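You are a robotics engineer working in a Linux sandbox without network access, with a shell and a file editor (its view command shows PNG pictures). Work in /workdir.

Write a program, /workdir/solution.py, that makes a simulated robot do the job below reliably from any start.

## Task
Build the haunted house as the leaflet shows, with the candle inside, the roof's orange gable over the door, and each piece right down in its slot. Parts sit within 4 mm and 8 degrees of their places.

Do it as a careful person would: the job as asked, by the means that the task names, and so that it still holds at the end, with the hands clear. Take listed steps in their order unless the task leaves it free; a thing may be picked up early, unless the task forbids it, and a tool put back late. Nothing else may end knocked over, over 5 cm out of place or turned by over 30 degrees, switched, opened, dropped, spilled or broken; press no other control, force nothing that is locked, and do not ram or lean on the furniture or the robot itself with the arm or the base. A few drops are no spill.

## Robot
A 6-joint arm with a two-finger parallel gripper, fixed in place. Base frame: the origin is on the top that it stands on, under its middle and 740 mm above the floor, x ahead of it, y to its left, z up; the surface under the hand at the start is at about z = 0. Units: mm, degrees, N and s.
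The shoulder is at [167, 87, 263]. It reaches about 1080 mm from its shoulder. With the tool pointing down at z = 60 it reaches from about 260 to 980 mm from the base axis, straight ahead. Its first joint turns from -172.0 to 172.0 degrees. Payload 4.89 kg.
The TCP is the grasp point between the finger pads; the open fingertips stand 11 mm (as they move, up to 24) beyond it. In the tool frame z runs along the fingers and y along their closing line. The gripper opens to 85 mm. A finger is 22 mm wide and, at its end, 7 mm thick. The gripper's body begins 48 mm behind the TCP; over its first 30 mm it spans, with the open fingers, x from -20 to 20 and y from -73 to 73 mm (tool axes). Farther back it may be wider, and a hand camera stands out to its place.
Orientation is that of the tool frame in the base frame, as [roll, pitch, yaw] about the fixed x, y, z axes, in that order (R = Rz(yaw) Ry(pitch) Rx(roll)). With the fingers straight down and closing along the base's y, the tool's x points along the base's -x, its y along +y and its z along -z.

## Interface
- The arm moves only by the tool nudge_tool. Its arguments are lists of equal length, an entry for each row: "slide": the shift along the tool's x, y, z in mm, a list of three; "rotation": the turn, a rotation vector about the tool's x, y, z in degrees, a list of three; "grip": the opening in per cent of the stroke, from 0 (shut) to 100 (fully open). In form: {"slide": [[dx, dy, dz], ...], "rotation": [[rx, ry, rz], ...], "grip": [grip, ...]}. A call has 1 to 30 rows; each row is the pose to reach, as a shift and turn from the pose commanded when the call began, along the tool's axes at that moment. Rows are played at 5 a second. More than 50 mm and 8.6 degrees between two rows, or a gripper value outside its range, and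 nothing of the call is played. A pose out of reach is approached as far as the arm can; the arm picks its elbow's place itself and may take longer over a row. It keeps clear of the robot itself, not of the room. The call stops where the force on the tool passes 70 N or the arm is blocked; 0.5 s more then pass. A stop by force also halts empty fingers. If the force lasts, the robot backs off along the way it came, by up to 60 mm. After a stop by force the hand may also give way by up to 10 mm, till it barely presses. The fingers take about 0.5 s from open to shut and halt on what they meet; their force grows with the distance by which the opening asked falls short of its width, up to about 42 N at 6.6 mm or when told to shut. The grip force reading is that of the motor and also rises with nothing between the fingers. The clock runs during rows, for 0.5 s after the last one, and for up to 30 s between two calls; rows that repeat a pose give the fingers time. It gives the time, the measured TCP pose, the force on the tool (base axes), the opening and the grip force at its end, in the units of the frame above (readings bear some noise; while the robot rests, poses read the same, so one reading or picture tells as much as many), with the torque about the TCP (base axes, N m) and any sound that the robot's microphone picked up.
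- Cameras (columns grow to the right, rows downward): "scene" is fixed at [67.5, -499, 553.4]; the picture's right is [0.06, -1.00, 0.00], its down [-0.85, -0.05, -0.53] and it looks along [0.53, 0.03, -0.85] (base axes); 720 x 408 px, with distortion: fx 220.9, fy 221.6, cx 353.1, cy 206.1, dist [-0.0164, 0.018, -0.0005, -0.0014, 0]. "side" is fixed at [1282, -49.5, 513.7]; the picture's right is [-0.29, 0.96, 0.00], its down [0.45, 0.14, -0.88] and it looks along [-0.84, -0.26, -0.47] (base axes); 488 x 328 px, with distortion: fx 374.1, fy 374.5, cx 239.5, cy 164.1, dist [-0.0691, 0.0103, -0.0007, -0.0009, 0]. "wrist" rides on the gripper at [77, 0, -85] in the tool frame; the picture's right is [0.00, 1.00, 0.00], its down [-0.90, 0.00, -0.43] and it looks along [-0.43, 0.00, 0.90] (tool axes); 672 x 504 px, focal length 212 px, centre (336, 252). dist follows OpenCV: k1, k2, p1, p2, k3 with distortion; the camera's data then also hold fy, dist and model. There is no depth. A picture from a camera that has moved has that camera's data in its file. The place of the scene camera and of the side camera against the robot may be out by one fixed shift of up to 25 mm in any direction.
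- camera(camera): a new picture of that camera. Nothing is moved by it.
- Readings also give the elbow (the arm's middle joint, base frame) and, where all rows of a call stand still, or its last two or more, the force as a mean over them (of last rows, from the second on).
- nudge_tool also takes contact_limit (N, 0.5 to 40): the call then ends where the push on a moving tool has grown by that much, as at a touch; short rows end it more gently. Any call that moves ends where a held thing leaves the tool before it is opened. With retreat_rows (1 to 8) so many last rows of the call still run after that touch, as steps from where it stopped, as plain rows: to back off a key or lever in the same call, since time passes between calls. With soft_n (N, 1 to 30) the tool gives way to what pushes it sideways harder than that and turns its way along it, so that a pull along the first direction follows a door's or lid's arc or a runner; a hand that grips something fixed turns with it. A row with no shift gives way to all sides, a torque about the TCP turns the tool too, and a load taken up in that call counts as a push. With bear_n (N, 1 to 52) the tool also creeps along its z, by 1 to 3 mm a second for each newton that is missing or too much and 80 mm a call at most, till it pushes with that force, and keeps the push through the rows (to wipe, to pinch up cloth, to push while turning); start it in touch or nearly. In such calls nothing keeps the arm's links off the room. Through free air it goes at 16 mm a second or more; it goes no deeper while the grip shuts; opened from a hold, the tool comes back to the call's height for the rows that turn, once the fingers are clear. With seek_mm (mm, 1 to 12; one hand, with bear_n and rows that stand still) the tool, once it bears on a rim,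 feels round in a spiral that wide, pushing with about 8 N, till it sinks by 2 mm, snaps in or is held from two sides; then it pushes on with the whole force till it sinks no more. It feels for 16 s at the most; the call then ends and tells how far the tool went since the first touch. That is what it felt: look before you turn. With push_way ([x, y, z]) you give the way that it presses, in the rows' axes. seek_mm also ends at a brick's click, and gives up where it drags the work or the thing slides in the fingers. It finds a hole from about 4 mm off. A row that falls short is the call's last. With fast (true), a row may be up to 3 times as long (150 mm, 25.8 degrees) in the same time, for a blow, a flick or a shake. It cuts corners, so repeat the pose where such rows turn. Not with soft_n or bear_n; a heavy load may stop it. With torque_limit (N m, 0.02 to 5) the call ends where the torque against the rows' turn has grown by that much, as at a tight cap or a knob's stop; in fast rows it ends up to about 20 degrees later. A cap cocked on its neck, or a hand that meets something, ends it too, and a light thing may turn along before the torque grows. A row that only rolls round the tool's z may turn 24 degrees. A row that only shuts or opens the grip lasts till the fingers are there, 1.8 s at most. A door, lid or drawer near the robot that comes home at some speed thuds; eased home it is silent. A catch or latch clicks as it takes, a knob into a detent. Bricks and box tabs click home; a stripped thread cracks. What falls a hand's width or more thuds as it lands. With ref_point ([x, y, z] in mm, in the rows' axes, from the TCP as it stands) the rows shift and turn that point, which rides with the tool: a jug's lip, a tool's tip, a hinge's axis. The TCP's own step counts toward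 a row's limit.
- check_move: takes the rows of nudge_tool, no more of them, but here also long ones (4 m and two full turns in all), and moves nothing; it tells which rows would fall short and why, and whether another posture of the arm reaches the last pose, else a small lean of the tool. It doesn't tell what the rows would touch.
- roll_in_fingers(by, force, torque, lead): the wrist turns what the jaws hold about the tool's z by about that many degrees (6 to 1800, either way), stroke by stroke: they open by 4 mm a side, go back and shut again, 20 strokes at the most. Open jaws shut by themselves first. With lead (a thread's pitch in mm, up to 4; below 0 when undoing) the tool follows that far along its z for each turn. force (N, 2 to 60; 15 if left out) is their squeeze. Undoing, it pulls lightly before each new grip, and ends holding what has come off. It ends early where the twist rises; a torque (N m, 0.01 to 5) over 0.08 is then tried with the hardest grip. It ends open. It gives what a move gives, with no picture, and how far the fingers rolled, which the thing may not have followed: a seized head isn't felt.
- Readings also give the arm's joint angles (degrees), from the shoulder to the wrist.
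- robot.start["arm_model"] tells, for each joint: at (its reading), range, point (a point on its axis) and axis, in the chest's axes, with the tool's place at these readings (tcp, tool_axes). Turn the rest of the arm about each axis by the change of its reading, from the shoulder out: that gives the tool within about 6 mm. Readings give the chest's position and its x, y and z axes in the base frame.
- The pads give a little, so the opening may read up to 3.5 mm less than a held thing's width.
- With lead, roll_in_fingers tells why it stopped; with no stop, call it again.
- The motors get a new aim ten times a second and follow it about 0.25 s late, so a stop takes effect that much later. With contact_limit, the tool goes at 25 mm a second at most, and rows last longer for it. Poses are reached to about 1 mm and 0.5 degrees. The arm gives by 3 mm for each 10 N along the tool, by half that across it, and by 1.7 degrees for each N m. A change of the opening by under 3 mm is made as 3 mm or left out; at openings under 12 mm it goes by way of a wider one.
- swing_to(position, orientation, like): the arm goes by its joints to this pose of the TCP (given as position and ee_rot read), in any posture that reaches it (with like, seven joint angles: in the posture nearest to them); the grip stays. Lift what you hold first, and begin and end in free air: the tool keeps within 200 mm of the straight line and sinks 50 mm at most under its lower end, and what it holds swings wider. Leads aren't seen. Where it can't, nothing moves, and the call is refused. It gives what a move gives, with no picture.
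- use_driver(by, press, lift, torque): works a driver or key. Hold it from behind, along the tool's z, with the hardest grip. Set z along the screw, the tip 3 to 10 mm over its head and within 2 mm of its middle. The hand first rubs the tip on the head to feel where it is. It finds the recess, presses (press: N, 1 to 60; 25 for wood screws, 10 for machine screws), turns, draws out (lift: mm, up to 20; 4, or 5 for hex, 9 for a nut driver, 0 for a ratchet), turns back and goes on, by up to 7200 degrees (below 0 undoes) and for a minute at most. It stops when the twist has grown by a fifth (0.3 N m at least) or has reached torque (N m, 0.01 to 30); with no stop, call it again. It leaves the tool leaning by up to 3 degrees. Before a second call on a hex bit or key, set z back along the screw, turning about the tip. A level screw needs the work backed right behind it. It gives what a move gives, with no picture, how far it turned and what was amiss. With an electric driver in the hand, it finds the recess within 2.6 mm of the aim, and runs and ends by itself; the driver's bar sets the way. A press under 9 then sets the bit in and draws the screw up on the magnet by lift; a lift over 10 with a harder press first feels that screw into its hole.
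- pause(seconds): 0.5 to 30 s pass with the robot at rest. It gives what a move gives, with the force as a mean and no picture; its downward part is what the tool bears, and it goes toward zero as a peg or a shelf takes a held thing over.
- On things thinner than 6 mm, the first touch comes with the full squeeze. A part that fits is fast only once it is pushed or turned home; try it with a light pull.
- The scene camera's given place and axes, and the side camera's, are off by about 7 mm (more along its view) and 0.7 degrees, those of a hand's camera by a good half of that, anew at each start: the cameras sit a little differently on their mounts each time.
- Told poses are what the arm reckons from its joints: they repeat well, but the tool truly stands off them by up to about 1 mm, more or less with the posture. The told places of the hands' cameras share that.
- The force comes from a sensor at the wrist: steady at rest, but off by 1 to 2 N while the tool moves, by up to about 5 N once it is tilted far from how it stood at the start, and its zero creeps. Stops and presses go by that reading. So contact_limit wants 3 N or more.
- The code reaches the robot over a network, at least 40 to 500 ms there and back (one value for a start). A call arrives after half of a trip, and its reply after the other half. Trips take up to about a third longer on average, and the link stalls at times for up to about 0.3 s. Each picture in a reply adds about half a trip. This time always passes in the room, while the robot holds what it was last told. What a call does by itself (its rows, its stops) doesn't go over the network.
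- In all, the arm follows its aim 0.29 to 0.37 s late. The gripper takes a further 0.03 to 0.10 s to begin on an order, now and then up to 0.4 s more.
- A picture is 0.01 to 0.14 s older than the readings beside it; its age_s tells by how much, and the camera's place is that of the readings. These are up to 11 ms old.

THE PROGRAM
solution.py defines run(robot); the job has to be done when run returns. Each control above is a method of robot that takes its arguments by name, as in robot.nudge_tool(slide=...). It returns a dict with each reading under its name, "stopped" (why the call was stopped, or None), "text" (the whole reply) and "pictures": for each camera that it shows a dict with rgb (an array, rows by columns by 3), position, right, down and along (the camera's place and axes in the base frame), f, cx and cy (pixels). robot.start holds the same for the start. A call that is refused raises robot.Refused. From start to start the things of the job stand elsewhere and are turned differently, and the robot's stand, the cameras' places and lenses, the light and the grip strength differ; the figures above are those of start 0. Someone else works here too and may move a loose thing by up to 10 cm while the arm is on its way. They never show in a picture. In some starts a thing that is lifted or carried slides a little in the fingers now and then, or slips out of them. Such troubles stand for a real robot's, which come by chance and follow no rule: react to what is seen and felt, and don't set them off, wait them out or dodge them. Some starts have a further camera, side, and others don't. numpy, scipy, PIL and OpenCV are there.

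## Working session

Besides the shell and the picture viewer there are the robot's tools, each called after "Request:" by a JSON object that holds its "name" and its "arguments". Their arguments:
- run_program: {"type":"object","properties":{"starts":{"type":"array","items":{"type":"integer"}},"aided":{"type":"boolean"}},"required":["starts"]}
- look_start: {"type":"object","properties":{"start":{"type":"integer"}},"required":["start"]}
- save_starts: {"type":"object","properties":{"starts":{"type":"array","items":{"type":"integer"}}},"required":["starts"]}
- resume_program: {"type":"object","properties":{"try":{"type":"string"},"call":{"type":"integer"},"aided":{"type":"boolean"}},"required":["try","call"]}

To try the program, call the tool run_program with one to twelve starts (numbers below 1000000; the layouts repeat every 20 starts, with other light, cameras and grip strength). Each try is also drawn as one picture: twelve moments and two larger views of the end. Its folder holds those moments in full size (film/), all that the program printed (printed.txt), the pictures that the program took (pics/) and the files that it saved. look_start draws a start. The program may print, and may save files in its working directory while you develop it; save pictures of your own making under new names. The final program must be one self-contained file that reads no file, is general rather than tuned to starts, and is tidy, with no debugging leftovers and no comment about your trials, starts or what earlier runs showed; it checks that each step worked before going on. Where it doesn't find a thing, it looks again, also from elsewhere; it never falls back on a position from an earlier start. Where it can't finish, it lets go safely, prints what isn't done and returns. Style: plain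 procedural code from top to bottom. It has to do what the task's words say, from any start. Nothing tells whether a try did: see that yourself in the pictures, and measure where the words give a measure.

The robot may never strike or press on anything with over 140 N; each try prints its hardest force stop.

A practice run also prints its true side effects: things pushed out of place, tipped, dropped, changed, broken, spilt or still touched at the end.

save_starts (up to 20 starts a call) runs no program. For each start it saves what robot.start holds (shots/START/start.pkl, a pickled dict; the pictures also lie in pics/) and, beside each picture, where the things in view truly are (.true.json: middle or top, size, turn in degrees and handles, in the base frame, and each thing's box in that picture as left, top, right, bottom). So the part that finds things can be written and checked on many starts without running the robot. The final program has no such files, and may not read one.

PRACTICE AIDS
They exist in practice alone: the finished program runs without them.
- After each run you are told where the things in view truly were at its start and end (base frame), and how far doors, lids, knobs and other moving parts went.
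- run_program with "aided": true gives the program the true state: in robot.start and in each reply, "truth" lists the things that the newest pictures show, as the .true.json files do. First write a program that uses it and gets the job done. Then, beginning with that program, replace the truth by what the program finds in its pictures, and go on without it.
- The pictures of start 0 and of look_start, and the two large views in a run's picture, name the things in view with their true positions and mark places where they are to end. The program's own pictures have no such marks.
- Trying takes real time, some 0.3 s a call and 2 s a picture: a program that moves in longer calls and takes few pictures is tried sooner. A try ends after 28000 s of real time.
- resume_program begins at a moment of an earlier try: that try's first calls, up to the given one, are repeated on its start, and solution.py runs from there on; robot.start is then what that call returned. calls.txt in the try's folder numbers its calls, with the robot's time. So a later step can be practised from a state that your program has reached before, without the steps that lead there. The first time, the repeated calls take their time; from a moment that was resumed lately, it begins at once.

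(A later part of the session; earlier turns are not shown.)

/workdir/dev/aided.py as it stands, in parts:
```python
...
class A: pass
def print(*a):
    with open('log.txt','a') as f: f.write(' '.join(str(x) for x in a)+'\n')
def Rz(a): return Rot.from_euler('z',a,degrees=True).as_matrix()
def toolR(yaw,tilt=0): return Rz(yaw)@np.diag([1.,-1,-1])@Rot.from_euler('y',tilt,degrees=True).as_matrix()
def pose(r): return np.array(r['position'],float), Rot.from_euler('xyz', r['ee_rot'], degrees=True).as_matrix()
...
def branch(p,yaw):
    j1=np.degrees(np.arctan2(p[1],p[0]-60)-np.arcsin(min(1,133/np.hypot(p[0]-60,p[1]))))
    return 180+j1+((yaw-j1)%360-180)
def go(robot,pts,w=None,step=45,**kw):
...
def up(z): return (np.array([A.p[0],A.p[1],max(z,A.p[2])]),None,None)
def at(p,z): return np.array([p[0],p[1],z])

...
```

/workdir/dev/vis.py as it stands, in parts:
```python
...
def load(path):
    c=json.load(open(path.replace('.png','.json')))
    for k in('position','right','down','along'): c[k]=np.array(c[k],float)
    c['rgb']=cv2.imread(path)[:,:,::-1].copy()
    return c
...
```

View /workdir/pics/leaflet.png

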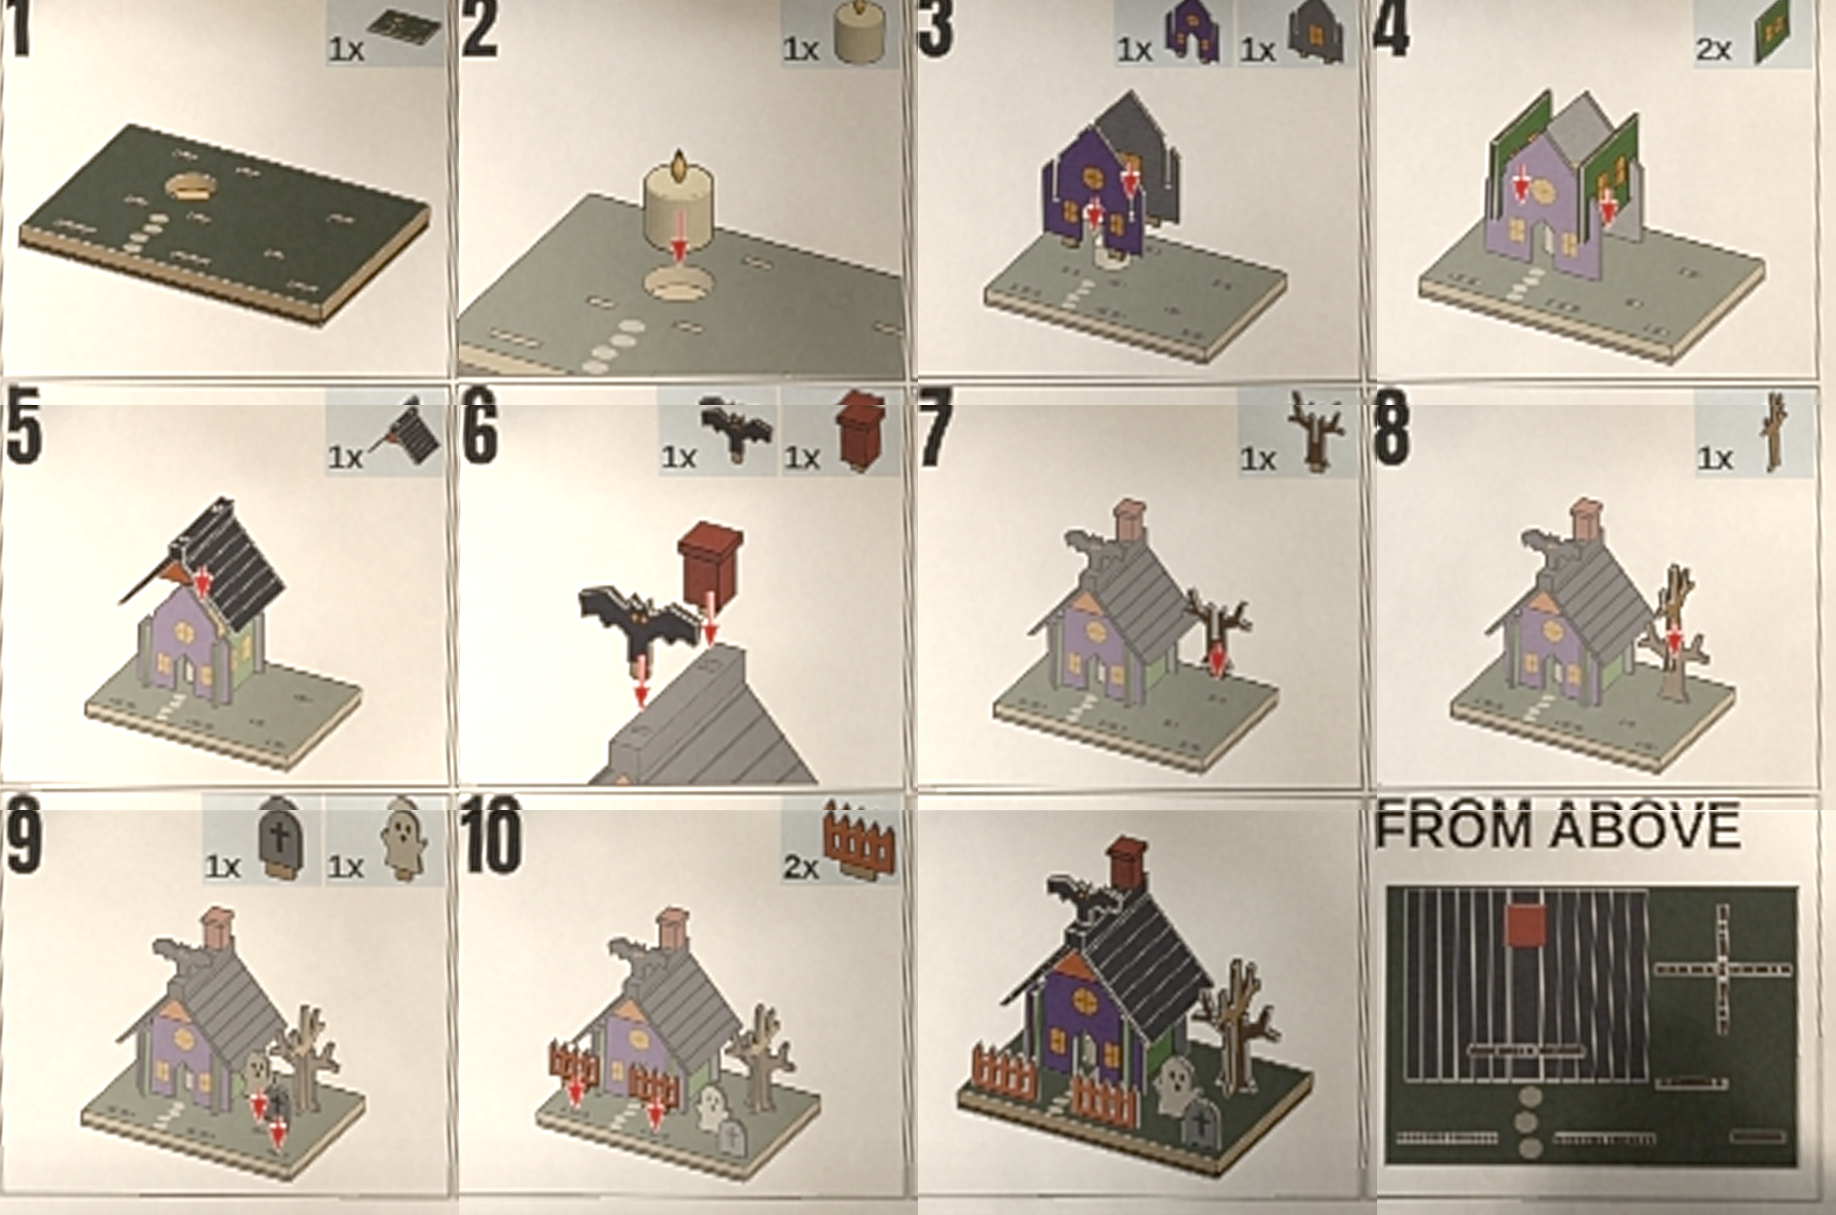

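```bash
cd /workdir && python - <<'E'
import pickle
d=pickle.load(open('shots/0/start.pkl','rb'))
print([k for k in d]); print(d['arm_model'])
for s in range(20):
    d=pickle.load(open(f'shots/{s}/start.pkl','rb'))
    print(s,d['pictures']['scene']['position'],d['ee_rot'],d['arm_model']['joints'][0]['point'] if 'joints' in d['arm_model'] else '', list(d['pictures']), d['pictures']['wrist']['f'],d['pictures']['wrist']['rgb'].shape)
E
sed -n '1,/^def reach/p' dev/aided.py | head -n -1 > dev/base.py
cat dev/base.py > solution.py; cat >> solution.py <<'E'
def chk(robot,pts):
    r=robot.check_move(slide=[list(A.R.T@(q-A.p)) for q,_,_ in pts],rotation=[list(Rot.from_matrix(A.R.T@toolR(a,b)).as_rotvec(degrees=True)) for _,a,b in pts],grip=[30]*len(pts))
    return r
def run(robot):
    A.p,A.R=pose(robot.start);A.yaw=180;A.tilt=0;A.w=85
    T={t['name']:t for t in robot.start['truth']}
    pl=T['house plinth'];k=pl['yaw'];o=at(pl['centre'],0)
    B=lambda x,y,z:o+Rz(k)@[x,y,z]
    go(robot,[up(320),(B(0,0,300),branch(o,k-90),0)],25)
    for name,p,dys in(('ghost',(300,-40,56),(0,180,-90,90)),('bat',(205,-40,50),(0,180)),('crown',(375,40,118),(0,180)),('trunk',(375,130,70),(0,180))):
        for dy in dys:
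            s=''
            for t in (-40,-30,-20,-10,0,10,20,30,40):
                P=B(*p);y=branch(P,k+dy)
                r=chk(robot,[(B(60,0,280),(y+A.yaw)/2,0),(P+[0,0,90],y,t),(P+[0,0,40],y,t),(P,y,t)])
                ok='would fall short' not in r
                s+=' %d:%s'%(t,'OK' if ok else ('a' if 'nother posture' in r['text'] and 'no other' not in r['text'] else '-'))
                if not ok and t==0: txt=r['text']
                elif t==0: txt=''
            print(name,dy,s); 
            if txt: print('#  ',txt.replace('\n','|')[:600])
    q=B(100,0,330)
    go(robot,[(q,branch(q,k),0)])
    j=A.r['joint angles'];print(j)
    for like in ([j[0],j[1]+20,0,j[3]-20,j[4]-180,-90,j[6]+180],[j[0],j[1]+20,0,j[3]-20,j[4]-180,-90,j[6]-180]):
      try:
        r=robot.swing_to(position=list(q),orientation=A.r['ee_rot'],like=like);print(r['text'].replace('\n','|'))
        A.p,A.R=pose(r);break
      except robot.Refused as e: print('refused',e)
E
```

```text
['stopped', 'text', 'time', 'position', 'ee_rot', 'wrist_force', 'ft_torque', 'gripper_width', 'grip_force', 'joint angles', 'elbow', 'chest position', 'chest axes', 'pictures', 'arm_model']
{'at': [-51.05, 8.56, 0.0, 98.39, 106.94, 90.04, -51.03], 'range': [[-170.0, 170.0], [-95.0, 112.0], [0.0, 0.0], [2.0, 164.0], [-66.0, 273.0], [-170.0, 170.0], [-175.0, 175.0]], 'point': [[60.0, 0.0, 0.0], [167.3, 86.8, 0.0], [167.3, 86.8, 0.0], [105.2, -44.8, 420.3], [340.9, -336.4, 306.0], [439.7, -256.6, 306.0], [502.5, -334.3, 206.0]], 'axis': [[0.0, 0.0, 1.0], [0.7777, 0.6287, 0.0], [0.0, 0.0, 0.0], [0.7777, 0.6287, 0.0], [-0.7777, -0.6287, 0.0], [-0.6287, 0.7777, 0.0002], [-0.0007, -0.0002, -1.0]], 'slides': [False, False, False, False, False, False, False], 'tcp': [502.4, -334.4, 63.9], 'tool_axes': [[-1.0, 0.0003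, 0.0007], [0.0003, 1.0, -0.0002], [-0.0007, -0.0002, -1.0]]}
0 [  67.5 -499.   553.4] [180.0, 0.0, 180.0]  ['scene', 'wrist', 'side'] 211.6 (504, 672, 3)
1 [ 407.5 -495.1  709.6] [-179.9, 0.0, -180.0]  ['scene', 'wrist', 'side'] 211.6 (504, 672, 3)
2 [420.5 635.9 719.5] [180.0, 0.0, 180.0]  ['scene', 'wrist', 'side'] 211.6 (504, 672, 3)
3 [ 404.7 -480.2  555.3] [-179.9, 0.1, -180.0]  ['scene', 'wrist', 'side'] 211.6 (504, 672, 3)
4 [ 393.3 -491.   710.3] [180.0, 0.0, 179.9]  ['scene', 'wrist', 'side'] 211.6 (504, 672, 3)
5 [ 395.6 -486.6  711.5] [-180.0, 0.0, -180.0]  ['scene', 'wrist', 'side'] 211.6 (504, 672, 3)
6 [ 231.4 -496.3  710.6] [180.0, 0.0, -180.0]  ['scene', 'wrist', 'side'] 211.6 (504, 672, 3)
7 [  65.3 -483.2  557.5] [-179.9, 0.0, 180.0]  ['scene', 'wrist', 'side'] 211.6 (504, 672, 3)
8 [ 406.8 -496.8  709.2] [180.0, 0.1, 179.9]  ['scene', 'wrist', 'side'] 211.6 (504, 672, 3)
9 [ 401.6 -493.3  709.1] [-180.0, 0.0, -180.0]  ['scene', 'wrist', 'side'] 211.6 (504, 672, 3)
10 [ 396.7 -483.9  712.8] [179.9, 0.0, -179.9]  ['scene', 'wrist', 'side'] 211.6 (504, 672, 3)
11 [  67.9 -495.   554.6] [-180.0, 0.0, 180.0]  ['scene', 'wrist', 'side'] 211.6 (504, 672, 3)
12 [ 239.2 -488.8  557.5] [180.0, 0.0, -179.9]  ['scene', 'wrist', 'side'] 211.6 (504, 672, 3)
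13 [404.5 471.5 565.2] [-179.9, 0.0, -180.0]  ['scene', 'wrist', 'side'] 211.6 (504, 672, 3)
14 [403.5 469.8 728.2] [180.0, 0.0, 180.0]  ['scene', 'wrist', 'side'] 211.6 (504, 672, 3)
15 [ 225.3 -481.4  715.1] [180.0, 0.0, 180.0]  ['scene', 'wrist', 'side'] 211.6 (504, 672, 3)
16 [ 395.1 -479.7  715.8] [-180.0, 0.0, 180.0]  ['scene', 'wrist', 'side'] 211.6 (504, 672, 3)
17 [  65.4 -485.6  556. ] [-180.0, 0.0, 180.0]  ['scene', 'wrist', 'side'] 211.6 (504, 672, 3)
18 [ 224.  -492.3  709.5] [180.0, 0.0, -180.0]  ['scene', 'wrist', 'side'] 211.6 (504, 672, 3)
19 [ 397.3 -494.   709.1] [-179.9, 0.0, 180.0]  ['scene', 'wrist', 'side'] 211.6 (504, 672, 3)
```

Request:
{"name": "run_program", "arguments": {"starts": [0,3,2], "aided": true}}

```text
start 0: the program ran to its end; ended at 16 s after 93 calls; force stops 0; side effects: none; picture: runs/012_start0/film.png
truly, at the start (base frame, mm): house plinth middle [490.0, -254.0, 15.0], turned 180.0 degrees; door wall middle [705.0, -389.0, 80.0], turned 180.0 degrees; window wall middle [850.0, -389.0, 80.0], turned -180.0 degrees; side wall middle [705.0, -304.0, 45.0], turned 180.0 degrees; side wall middle [850.0, -304.0, 45.0], turned 180.0 degrees; flameless candle middle [533.0, -99.0, 29.0], turned 120.0 degrees; house roof middle [255.0, -359.0, 52.0], turned 180.0 degrees; chimney middle [736.0, -146.0, 29.0], turned 3.0 degrees; wooden bat middle [285.0, -214.0, 33.0], turned 180.0 degrees; tree trunk middle [115.0, -384.0, 55.0], turned 180.0 degrees; tree crown middle [115.0, -294.0, 68.0], turned -180.0 degrees; picket fence middle [680.0, -224.0, 33.0], turned 180.0 degrees; picket fence middle [775.0, -224.0, 33.0], turned 180.0 degrees; gravestone middle [865.0, -224.0, 33.0], turned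 180.0 degrees; wooden ghost middle [190.0, -214.0, 40.0], turned 180.0 degrees; haunted house leaflet middle [490.0, -544.0, 133.0], turned -180.0 degrees
truly, at the end (base frame, mm): house plinth middle [490.0, -254.0, 15.0], turned 180.0 degrees; door wall middle [705.0, -389.0, 80.0], turned 180.0 degrees; window wall middle [850.0, -389.0, 80.0], turned -180.0 degrees; side wall middle [705.0, -304.0, 45.0], turned 180.0 degrees; side wall middle [850.0, -304.0, 45.0], turned 180.0 degrees; flameless candle middle [533.0, -99.0, 29.0], turned 120.0 degrees; house roof middle [255.0, -359.0, 52.0], turned 180.0 degrees; chimney middle [736.0, -146.0, 29.0], turned 3.0 degrees; wooden bat middle [285.0, -214.0, 33.0], turned 180.0 degrees; tree trunk middle [115.0, -384.0, 55.0], turned 180.0 degrees; tree crown middle [115.0, -294.0, 68.0], turned -180.0 degrees; picket fence middle [680.0, -224.0, 33.0], turned 180.0 degrees; picket fence middle [775.0, -224.0, 33.0], turned 180.0 degrees; gravestone middle [865.0, -224.0, 33.0], turned 180.0 degrees; wooden ghost middle [190.0, -214.0, 40.0], turned 180.0 degrees; house board middle [490.0, -274.0, 9.0], turned 180.0 degrees

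start 3: the program ran to its end; ended at 23 s after 93 calls; force stops 0; side effects: none; picture: runs/012_start3/film.png
truly, at the start (base frame, mm): house plinth middle [440.0, -304.0, 15.0], turned -180.0 degrees; door wall middle [655.0, -439.0, 80.0], turned 180.0 degrees; window wall middle [800.0, -439.0, 80.0], turned -180.0 degrees; side wall middle [655.0, -354.0, 45.0], turned 180.0 degrees; side wall middle [800.0, -354.0, 45.0], turned 180.0 degrees; flameless candle middle [490.0, -183.0, 32.0], turned -155.0 degrees; house roof middle [205.0, -409.0, 52.0], turned 180.0 degrees; chimney middle [737.0, -124.0, 23.0], turned -116.0 degrees; wooden bat middle [235.0, -264.0, 33.0], turned 180.0 degrees; tree trunk middle [65.0, -434.0, 55.0], turned 180.0 degrees; tree crown middle [65.0, -344.0, 68.0], turned -180.0 degrees; picket fence middle [630.0, -274.0, 33.0], turned 180.0 degrees; picket fence middle [725.0, -274.0, 33.0], turned 180.0 degrees; gravestone middle [815.0, -274.0, 33.0], turned 180.0 degrees; wooden ghost middle [140.0, -264.0, 40.0], turned 180.0 degrees; house board middle [440.0, -324.0, 9.0], turned 180.0 degrees
truly, at the end (base frame, mm): house plinth middle [440.0, -304.0, 15.0], turned -180.0 degrees; door wall middle [655.0, -439.0, 80.0], turned 180.0 degrees; window wall middle [800.0, -439.0, 80.0], turned -180.0 degrees; side wall middle [655.0, -354.0, 45.0], turned 180.0 degrees; side wall middle [800.0, -354.0, 45.0], turned 180.0 degrees; flameless candle middle [490.0, -183.0, 32.0], turned -155.0 degrees; house roof middle [205.0, -409.0, 52.0], turned 180.0 degrees; chimney middle [737.0, -124.0, 23.0], turned -116.0 degrees; wooden bat middle [235.0, -264.0, 33.0], turned 180.0 degrees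; tree trunk middle [65.0, -434.0, 55.0], turned 180.0 degrees; tree crown middle [65.0, -344.0, 68.0], turned -180.0 degrees; picket fence middle [630.0, -274.0, 33.0], turned 180.0 degrees; picket fence middle [725.0, -274.0, 33.0], turned 180.0 degrees; gravestone middle [815.0, -274.0, 33.0], turned 180.0 degrees; wooden ghost middle [140.0, -264.0, 40.0], turned 180.0 degrees; house board middle [440.0, -324.0, 9.0], turned 180.0 degrees

start 2: the program ran to its end; ended at 13 s after 93 calls; force stops 0; side effects: none; picture: runs/012_start2/film.png
truly, at the start (base frame, mm): house plinth middle [491.0, 61.0, 15.0], turned -135.0 degrees; door wall middle [738.0, 117.0, 80.0], turned -135.0 degrees; window wall middle [841.0, 220.0, 80.0], turned -135.0 degrees; side wall middle [678.0, 177.0, 45.0], turned -135.0 degrees; side wall middle [781.0, 280.0, 45.0], turned -135.0 degrees; flameless candle middle [536.0, 298.0, 32.0], turned -101.0 degrees; house roof middle [399.0, -180.0, 52.0], turned -135.0 degrees; chimney middle [748.0, 467.0, 11.0], turned -36.0 degrees; wooden bat middle [317.0, -56.0, 33.0], turned -135.0 degrees; tree trunk middle [317.0, -296.0, 55.0], turned -135.0 degrees; tree crown middle [254.0, -233.0, 68.0], turned -135.0 degrees; picket fence middle [604.0, 216.0, 33.0], turned -135.0 degrees; picket fence middle [671.0, 284.0, 33.0], turned -135.0 degrees; gravestone middle [735.0, 347.0, 33.0], turned -135.0 degrees; wooden ghost middle [250.0, -123.0, 40.0], turned -135.0 degrees; haunted house leaflet middle [696.0, -144.0, 133.0], turned -135.0 degrees
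truly, at the end (base frame, mm): house plinth middle [491.0, 61.0, 15.0], turned -135.0 degrees; door wall middle [738.0, 117.0, 80.0], turned -135.0 degrees; window wall middle [841.0, 220.0, 80.0], turned -135.0 degrees; side wall middle [678.0, 177.0, 45.0], turned -135.0 degrees; side wall middle [781.0, 280.0, 45.0], turned -135.0 degrees; flameless candle middle [536.0, 298.0, 32.0], turned -101.0 degrees; house roof middle [399.0, -180.0, 52.0], turned -135.0 degrees; chimney middle [748.0, 467.0, 11.0], turned -36.0 degrees; wooden bat middle [317.0, -56.0, 33.0], turned -135.0 degrees; tree trunk middle [317.0, -296.0, 55.0], turned -135.0 degrees; tree crown middle [254.0, -233.0, 68.0], turned -135.0 degrees; picket fence middle [604.0, 216.0, 33.0], turned -135.0 degrees; picket fence middle [671.0, 284.0, 33.0], turned -135.0 degrees; gravestone middle [735.0, 347.0, 33.0], turned -135.0 degrees; wooden ghost middle [250.0, -123.0, 40.0], turned -135.0 degrees; house board middle [505.0, 47.0, 9.0], turned -135.0 degrees
```

```bash
cd /workdir && for s in 0 3 2; do echo == $s; grep -v '^#' runs/012_start$s/log.txt | cut -c1-500; done; grep '^#' runs/012_start3/log.txt | cut -c1-600 | head -4
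```

```text
== 0
ghost 0  -40:- -30:- -20:- -10:a 0:a 10:- 20:OK 30:OK 40:OK
ghost 180  -40:OK -30:OK -20:OK -10:- 0:a 10:a 20:- 30:- 40:-
ghost -90  -40:- -30:- -20:- -10:- 0:- 10:- 20:- 30:- 40:OK
ghost 90  -40:a -30:- -20:- -10:- 0:- 10:- 20:- 30:- 40:-
bat 0  -40:- -30:- -20:- -10:OK 0:OK 10:OK 20:OK 30:OK 40:OK
bat 180  -40:OK -30:OK -20:OK -10:OK 0:OK 10:OK 20:- 30:a 40:a
crown 0  -40:- -30:- -20:- -10:- 0:OK 10:OK 20:OK 30:OK 40:OK
crown 180  -40:OK -30:OK -20:OK -10:OK 0:OK 10:- 20:- 30:- 40:-
trunk 0  -40:- -30:- -20:- -10:- 0:OK 10:OK 20:OK 30:OK 40:OK
trunk 180  -40:OK -30:OK -20:OK -10:OK 0:OK 10:- 20:- 30:- 40:-
[-56.4, -11.3, 0.0, 117.3, 106.0, 89.8, -56.1]
time: 15.8|position: [390.3, -254.4, 330.3]|ee_rot: [179.9, 0.2, 179.6]|wrist_force: [0.5, 0.1, 0.1]|ft_torque: [0.01, 0.05, 0.01]|gripper_width: 24.4|grip_force: 0.1|joint angles: [-56.5, -11.2, 0.0, 117.1, 105.9, 89.8, -56.1]|elbow: [20.0, 72.8, 679.8]|chest position: [-0.0, 0.0, 263.1]|chest axes: [[1.0, 0.0, 0.0], [0.0, 1.0, 0.0], [0.0, 0.0, 1.0]]
== 3
ghost 0  -40:- -30:- -20:- -10:- 0:- 10:- 20:- 30:- 40:OK
ghost 180  -40:OK -30:- -20:- -10:- 0:- 10:- 20:- 30:- 40:-
ghost -90  -40:- -30:- -20:- -10:a 0:- 10:OK 20:OK 30:OK 40:OK
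ghost 90  -40:a -30:a -20:a -10:a 0:a 10:a 20:- 30:- 40:-
bat 0  -40:- -30:- -20:- -10:OK 0:OK 10:OK 20:OK 30:OK 40:OK
bat 180  -40:OK -30:OK -20:OK -10:OK 0:OK 10:OK 20:- 30:- 40:-
crown 0  -40:- -30:- -20:- -10:- 0:- 10:OK 20:OK 30:OK 40:OK
crown 180  -40:OK -30:OK -20:OK -10:OK 0:- 10:- 20:- 30:- 40:-
trunk 0  -40:- -30:- -20:- -10:- 0:OK 10:OK 20:OK 30:OK 40:OK
trunk 180  -40:OK -30:OK -20:OK -10:OK 0:OK 10:- 20:- 30:- 40:-
[-66.1, -11.7, 0.0, 117.7, 106.1, 90.2, -66.1]
time: 22.8|position: [340.0, -303.8, 329.4]|ee_rot: [-179.8, -0.2, 179.9]|wrist_force: [-0.4, -0.7, 0.1]|ft_torque: [0.12, -0.04, -0.01]|gripper_width: 24.9|grip_force: 0.2|joint angles: [-66.1, -11.7, 0.0, 117.7, 106.1, 90.2, -66.0]|elbow: [30.9, 82.0, 679.0]|chest position: [0.0, -0.1, 263.1]|chest axes: [[1.0, 0.0, 0.0], [0.0, 1.0, 0.0], [0.0, 0.0, 1.0]]
== 2
ghost 0  -40:- -30:- -20:a -10:a 0:a 10:a 20:- 30:- 40:OK
ghost 180  -40:OK -30:- -20:- -10:a 0:a 10:a 20:a 30:a 40:-
ghost -90  -40:- -30:- -20:- -10:- 0:a 10:- 20:OK 30:OK 40:OK
ghost 90  -40:OK -30:OK -20:OK -10:- 0:a 10:- 20:- 30:- 40:-
bat 0  -40:a -30:a -20:a -10:a 0:- 10:OK 20:OK 30:OK 40:OK
bat 180  -40:OK -30:OK -20:OK -10:OK 0:- 10:a 20:a 30:a 40:a
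crown 0  -40:OK -30:OK -20:OK -10:OK 0:OK 10:OK 20:OK 30:OK 40:OK
crown 180  -40:OK -30:OK -20:OK -10:OK 0:OK 10:OK 20:OK 30:OK 40:OK
trunk 0  -40:OK -30:OK -20:OK -10:OK 0:OK 10:OK 20:OK 30:OK 40:OK
trunk 180  -40:OK -30:OK -20:OK -10:OK 0:OK 10:OK 20:OK 30:OK 40:OK
[-23.4, -20.3, 0.0, 123.5, 103.3, 90.0, -68.3]
time: 13.0|position: [420.2, -10.0, 330.2]|ee_rot: [-179.9, 0.0, -135.2]|wrist_force: [0.2, -0.3, -0.4]|ft_torque: [0.04, 0.04, 0.0]|gripper_width: 25.4|grip_force: 0.1|joint angles: [-23.4, -20.3, 0.0, 123.5, 103.3, 90.0, -68.2]|elbow: [-73.0, 65.0, 661.8]|chest position: [0.0, 0.1, 262.9]|chest axes: [[1.0, 0.0, 0.0], [0.0, 1.0, 0.0], [0.0, 0.0, 1.0]]
#   would fall short: row 4 (row 4: the arm would meet the robot's body; short by 16.0 mm and 0.0 degrees; no clear posture reaches the last pose from here; it does with the tool turned by [11.0, 11.0, 0.0] degrees about the base axes)
#   would fall short: row 4 (row 4: the arm would meet the robot's body; short by 16.0 mm and 0.0 degrees; no clear posture reaches the last pose from here; it does with the tool turned by [15.0, 0.0, 0.0] degrees about the base axes)
#   would fall short: row 4 (row 4: the arm would meet the robot's body; short by 5.0 mm and 0.0 degrees; no clear posture reaches the last pose from here; it does with the tool turned by [0.0, 15.0, 0.0] degrees about the base axes)
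#   would fall short: row 2, 3, 4 (row 2: joint 6 at its end (1 is at the shoulder); short by 15.0 mm and 13.0 degrees; another posture of the arm reaches the last pose)
```

View /workdir/runs/012_start3/film.png

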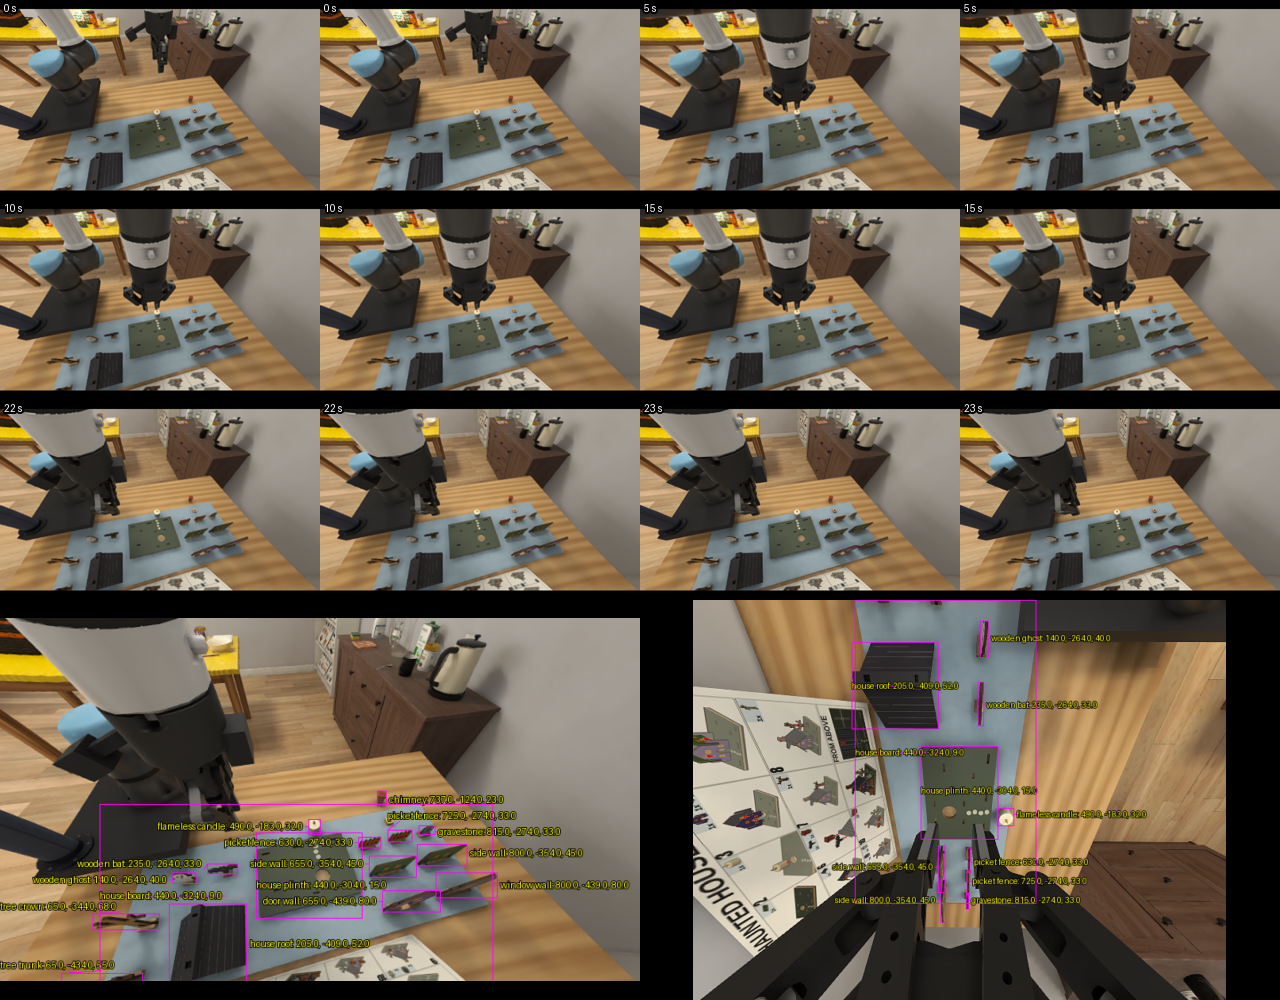

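```bash
cd /workdir && grep '^#' runs/012_start0/log.txt | cut -c1-400 | head -4;  grep '^#' runs/012_start2/log.txt | cut -c1-400; grep '^#' runs/012_start3/log.txt | cut -c1-400 | tail -3; ls runs/012_start3/film
```

```text
#   would fall short: row 3, 4 (row 3: the arm would meet the robot's body; short by 31.0 mm and 0.0 degrees; another posture of the arm reaches the last pose)
#   would fall short: row 3, 4 (row 3: the arm would meet the robot's body; short by 31.0 mm and 0.0 degrees; another posture of the arm reaches the last pose)
#   would fall short: row 3, 4 (row 3: the arm would meet the robot's body; short by 31.0 mm and 0.0 degrees; no clear posture reaches the last pose from here; it does with the tool turned by [0.0, 15.0, 0.0] degrees about the base axes)
#   would fall short: row 2, 3, 4 (row 2: joint 6 at its end (1 is at the shoulder); short by 5.0 mm and 4.0 degrees; no clear posture reaches the last pose from here; it does with the tool turned by [0.0, 15.0, 0.0] degrees about the base axes)
#   would fall short: row 2, 3, 4 (row 2: the arm would meet the robot's body; short by 7.0 mm and 1.0 degrees; another posture of the arm reaches the last pose)
#   would fall short: row 2, 3, 4 (row 2: the arm would meet the robot's body; short by 7.0 mm and 1.0 degrees; another posture of the arm reaches the last pose)
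#   would fall short: row 2, 3, 4 (row 2: the arm would meet the robot's body; short by 7.0 mm and 0.0 degrees; another posture of the arm reaches the last pose)
#   would fall short: row 2, 3, 4 (row 2: the arm would meet the robot's body; short by 6.0 mm and 2.0 degrees; another posture of the arm reaches the last pose)
#   would fall short: row 3, 4 (row 3: the arm would meet the robot's body; short by 14.0 mm and 0.0 degrees; no clear posture reaches the last pose from here; it does with the tool turned by [-11.0, -11.0, 0.0] degrees about the base axes)
#   would fall short: row 3, 4 (row 3: the arm would meet the robot's body; short by 14.0 mm and 0.0 degrees; no clear posture reaches the last pose from here; it does with the tool turned by [11.0, 11.0, 0.0] degrees about the base axes)
#   would fall short: row 2, 3, 4 (row 2: joint 6 at its end (1 is at the shoulder); short by 15.0 mm and 13.0 degrees; another posture of the arm reaches the last pose)
#   would fall short: row 2, 3, 4 (row 2: the arm would meet the robot's body; short by 26.0 mm and 4.0 degrees; no clear posture reaches the last pose from here; it does with the tool turned by [-11.0, 11.0, 0.0] degrees about the base axes)
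#   would fall short: row 2, 3, 4 (row 2: the arm would meet the robot's body; short by 26.0 mm and 4.0 degrees; no clear posture reaches the last pose from here; it does with the tool turned by [15.0, 0.0, 0.0] degrees about the base axes)
00_0s.png
01_0s.png
02_5s.png
03_5s.png
04_10s.png
05_10s.png
06_15s.png
07_15s.png
08_22s.png
09_22s.png
10_23s.png
11_23s.png
```

```bash
cd /workdir && python - <<'E'
import glob,cv2,numpy as np
fs=sorted(glob.glob('runs/011_start6/pics/*wrist.png'));print([f[-13:-10] for f in fs])
import re
calls=open('runs/011_start6/calls.txt').read().split('\n');print(calls[10][:200])
idx=[4,7,13,18,21,25,28,31,34,40,43,46]
ims=[]
for i in idx:
    im=cv2.imread(fs[i])[60:460,186:486]
    im=np.clip(255*(im/230.)**0.7,0,255).astype('uint8');cv2.putText(im,fs[i][-13:-10],(4,16),0,.55,(0,255,255),1);ims.append(im)
cv2.imwrite('pics/a.png',np.vstack([np.hstack(ims[:6]),np.hstack(ims[6:])]))
E
cat dev/faces.py | head -40
```

```text
['000', '002', '003', '006', '012', '020', '023', '029', '035', '037', '044', '050', '052', '059', '065', '068', '074', '083', '084', '086', '092', '099', '102', '108', '117', '118', '121', '126', '134', '136', '142', '148', '150', '156', '161', '164', '169', '178', '184', '189', '191', '197', '203', '206', '211', '216', '219', '224', '232']
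11 17.6 s nudge_tool
import sys,glob;sys.path.insert(0,'/workdir/dev')
from vis import *
fs=sorted(glob.glob('runs/005_start1/pics/*wrist.png'));x=np.load('dev/x005.npy')
def K(P): P=np.asarray(P,float);return np.stack([490-P[...,0],-254-P[...,1],P[...,2]],-1)
def face(i,X,Y,w,h,s=5):
    im=rect(corr(load(fs[i]),x),K([X-w/2,Y,h]),[-1,0,0],[0,0,-1],w,h,s)
    im=np.clip(255*(im/200.)**0.7,0,255).astype('uint8')
    for a in range(-int(w/20)*10,int(w/2),10): u=int((a+w/2)*s);cv2.line(im,(u,0),(u,8),(255,0,0));cv2.putText(im,str(a),(u-8,20),0,.35,(255,0,0))
    for z in range(10,h,10): cv2.line(im,(0,(h-z)*s),(8,(h-z)*s),(255,0,0));cv2.putText(im,str(z),(9,(h-z)*s+4),0,.35,(255,0,0))
    return im
r1=np.hstack([face(16,-215,132.5,124,160),face(15,-360,132.5,124,160),face(8,375,37.5,90,160)])
r2=np.hstack([face(13,-215,47.5,112,110),face(8,375,127.5,90,110),face(8,235,47,156,110)])
r3=np.hstack([face(13,-190,-32.5,70,80),face(14,-375,-32.5,50,80),face(8,205,-42.5,80,80),face(8,300,-42.5,56,80)])
W=max(r.shape[1] for r in(r1,r2,r3))
cv2.imwrite('pics/a.png',np.vstack([np.pad(r,((0,0),(0,W-r.shape[1]),(0,0))) for r in(r1,r2,r3)])[:,:,::-1])
```

View /workdir/pics/a.png

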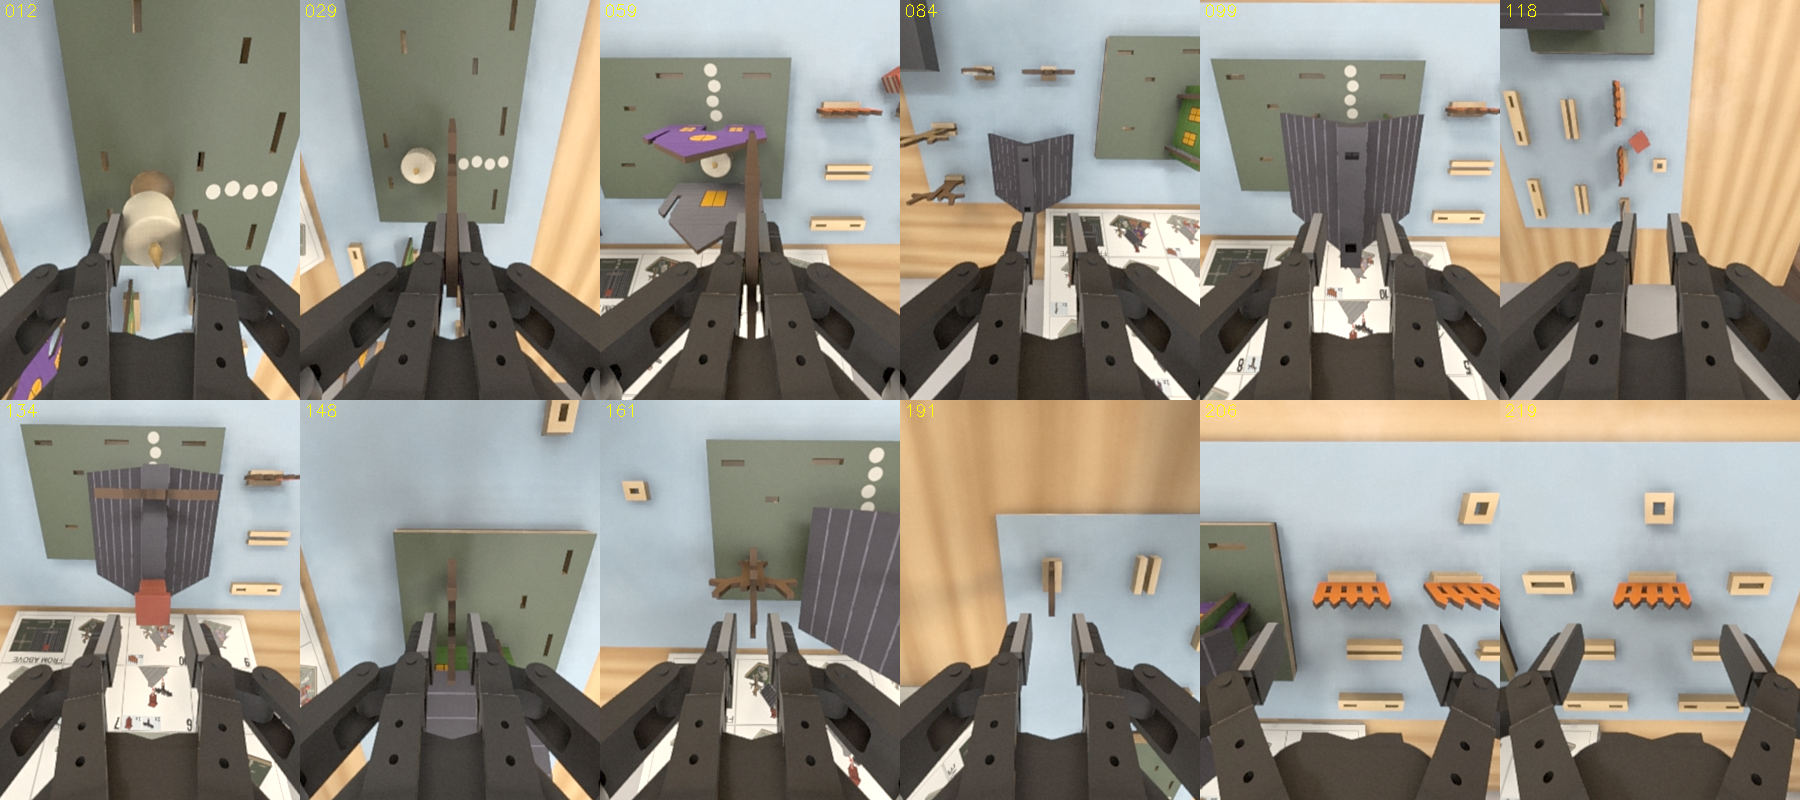

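```bash
cd /workdir && python dev/faces.py
```

```text
(no output)
```

View /workdir/pics/a.png

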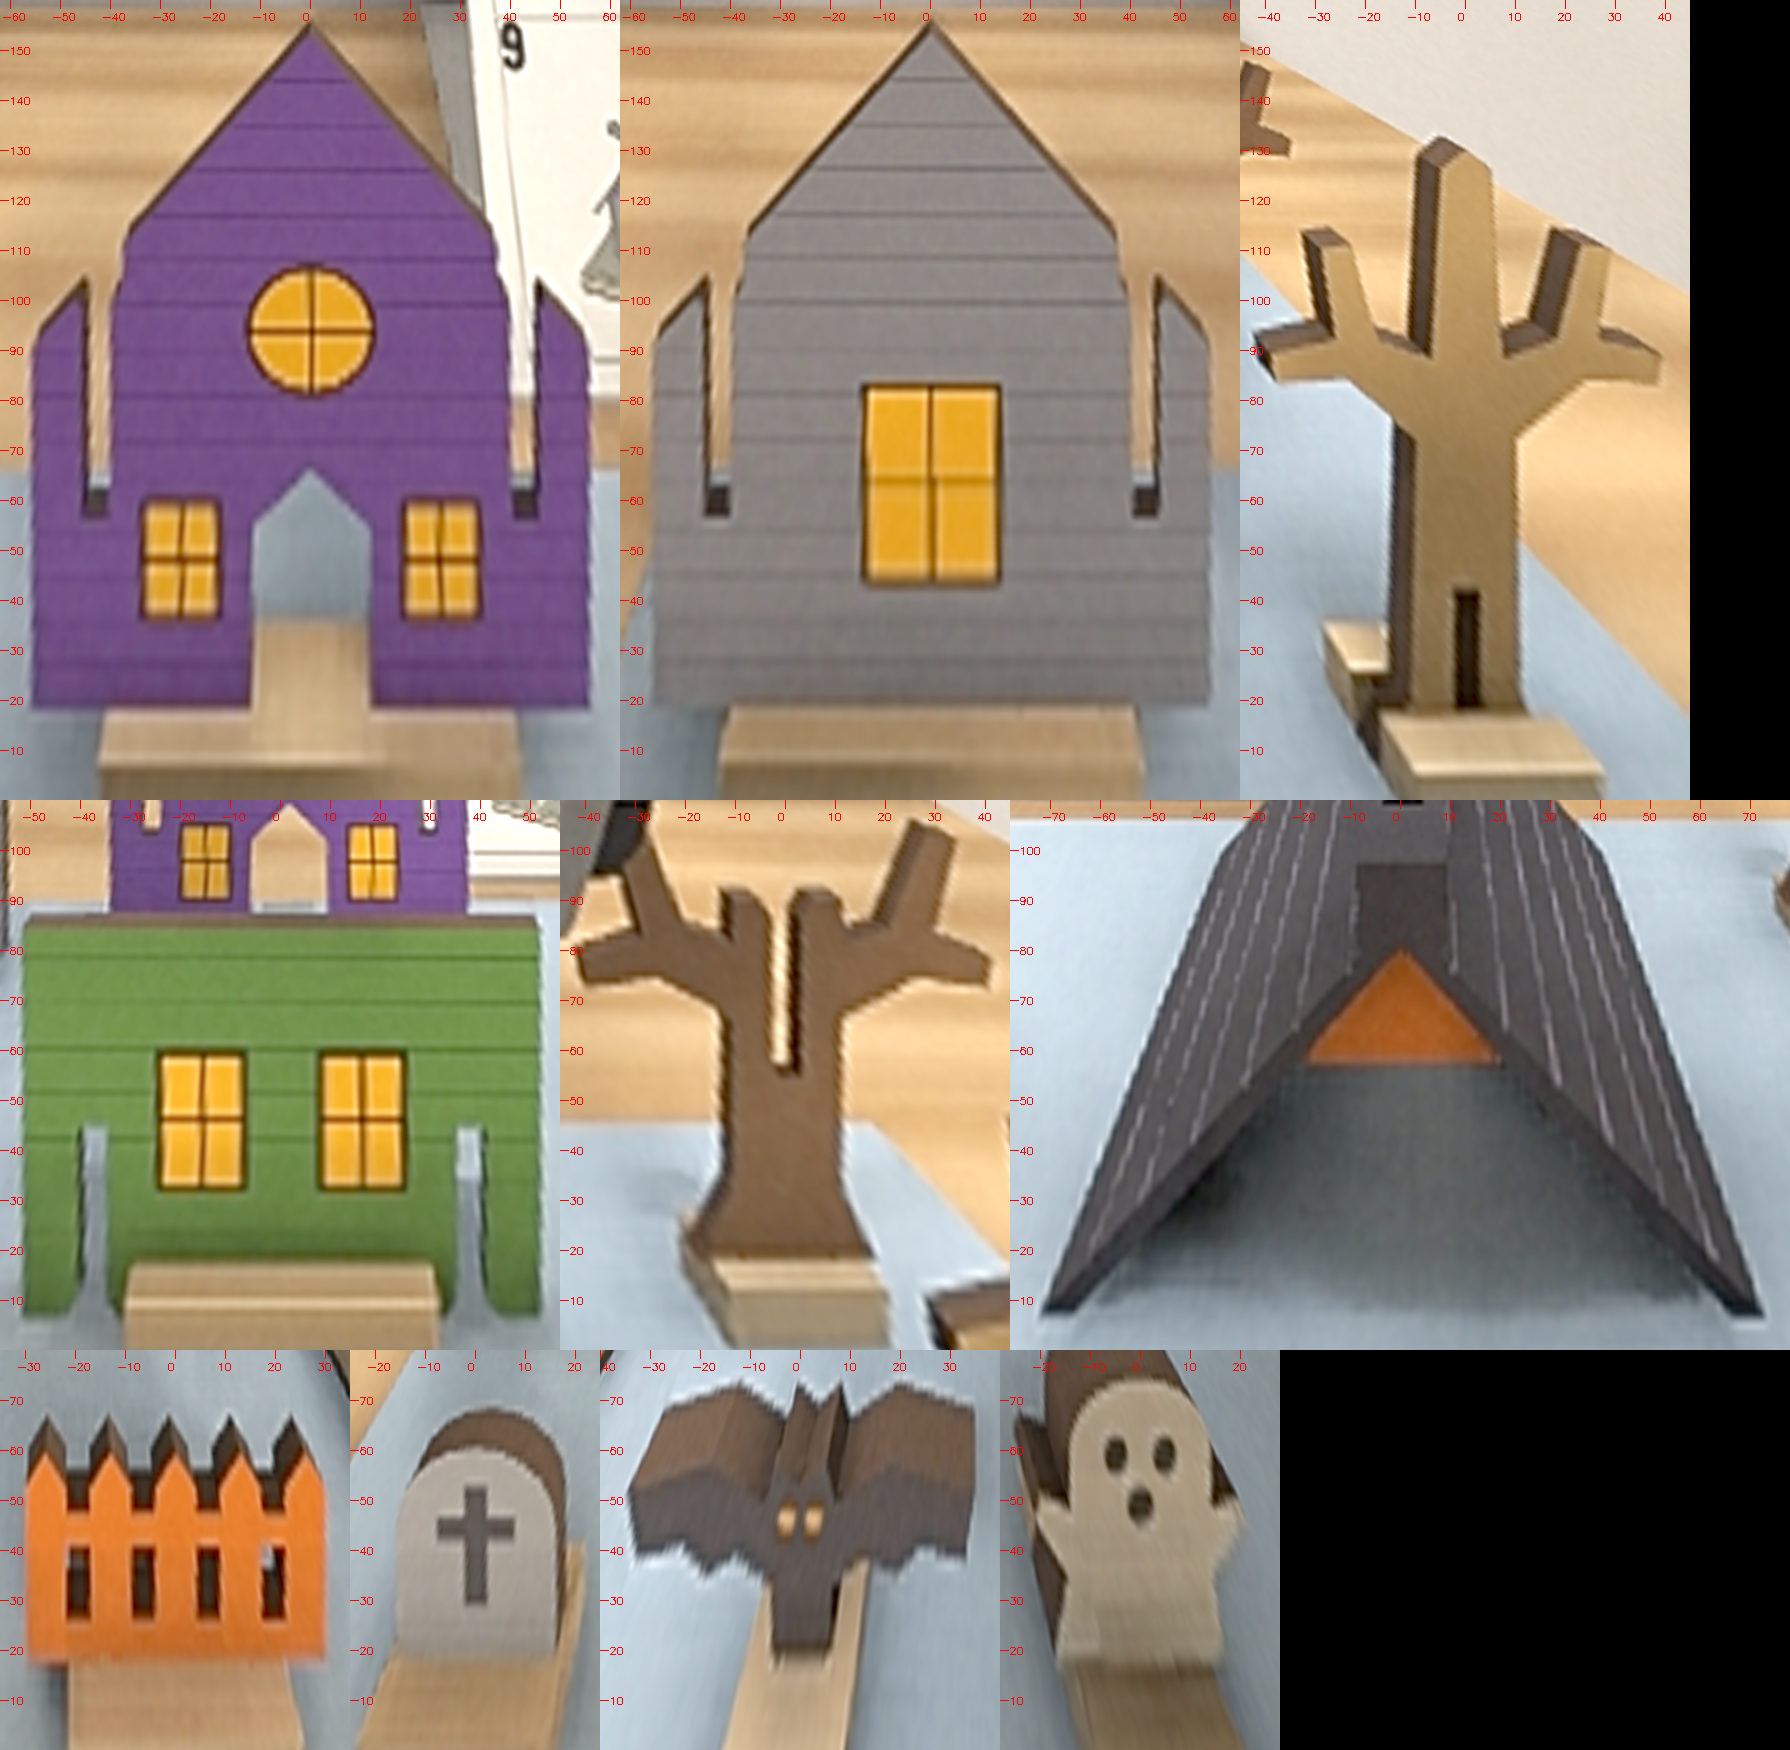

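```bash
cd /workdir && cat > dev/grip_ov.py <<'E'
import pickle,numpy as np,cv2
from scipy.spatial.transform import Rotation as Rot
def pr(c,P):
    q=P-np.array(c['position']);X=np.stack([q@np.array(c[k]) for k in('right','down','along')],-1)
    K=np.array([[c['f'],0,c['cx']],[0,c.get('fy',c['f']),c['cy']],[0,0,1]])
    return cv2.projectPoints(X.reshape(-1,3),np.zeros(3),np.zeros(3),K,np.array(c.get('dist',[0]*5),float))[0].reshape(X.shape[:-1]+(2,))
out=[]
for s in range(20):
    d=pickle.load(open(f'shots/{s}/start.pkl','rb'));p=np.array(d['position']);R=Rot.from_euler('xyz',d['ee_rot'],degrees=True).as_matrix()
    for n in('scene','side'):
        c=d['pictures'][n];v=R.T@(np.array(c['position'])-(p+[0,0,100]));dist=np.linalg.norm(v)
        uv=pr(c,p+[0,0,110]);H,W=c['rgb'].shape[:2]
        if 20<uv[0]<W-20 and 20<uv[1]<H-20 and abs(v[1])/dist>.6:
            X,Z=np.meshgrid(np.arange(-130,130,.5),np.arange(-220,40,.5))
            P=p+np.stack([X,0*X,Z],-1)@R.T;m=pr(c,P).astype('float32')
            im=cv2.remap(c['rgb'],m[...,0],m[...,1],cv2.INTER_CUBIC);im=np.clip(255*(im/200.)**.55,0,255).astype('uint8')
            for a in range(-120,130,20): cv2.line(im,((a+130)*2,0),((a+130)*2,8),(255,0,0));cv2.putText(im,str(a),((a+130)*2-12,20),0,.35,(255,0,0))
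            for a in range(-200,40,20): cv2.line(im,(0,(a+220)*2),(8,(a+220)*2),(255,0,0));cv2.putText(im,str(a),(9,(a+220)*2+4),0,.35,(255,0,0))
            cv2.putText(im,f'{s} {n} {v.round()}',(40,510),0,.5,(255,255,0));out.append((abs(v[2])/dist,im))
out.sort(key=lambda t:t[0]);print(len(out))
cv2.imwrite('pics/a.png',np.hstack([o[1] for o in out[:3]])[:,:,::-1])
E
python dev/grip_ov.py
```

```text
10
```

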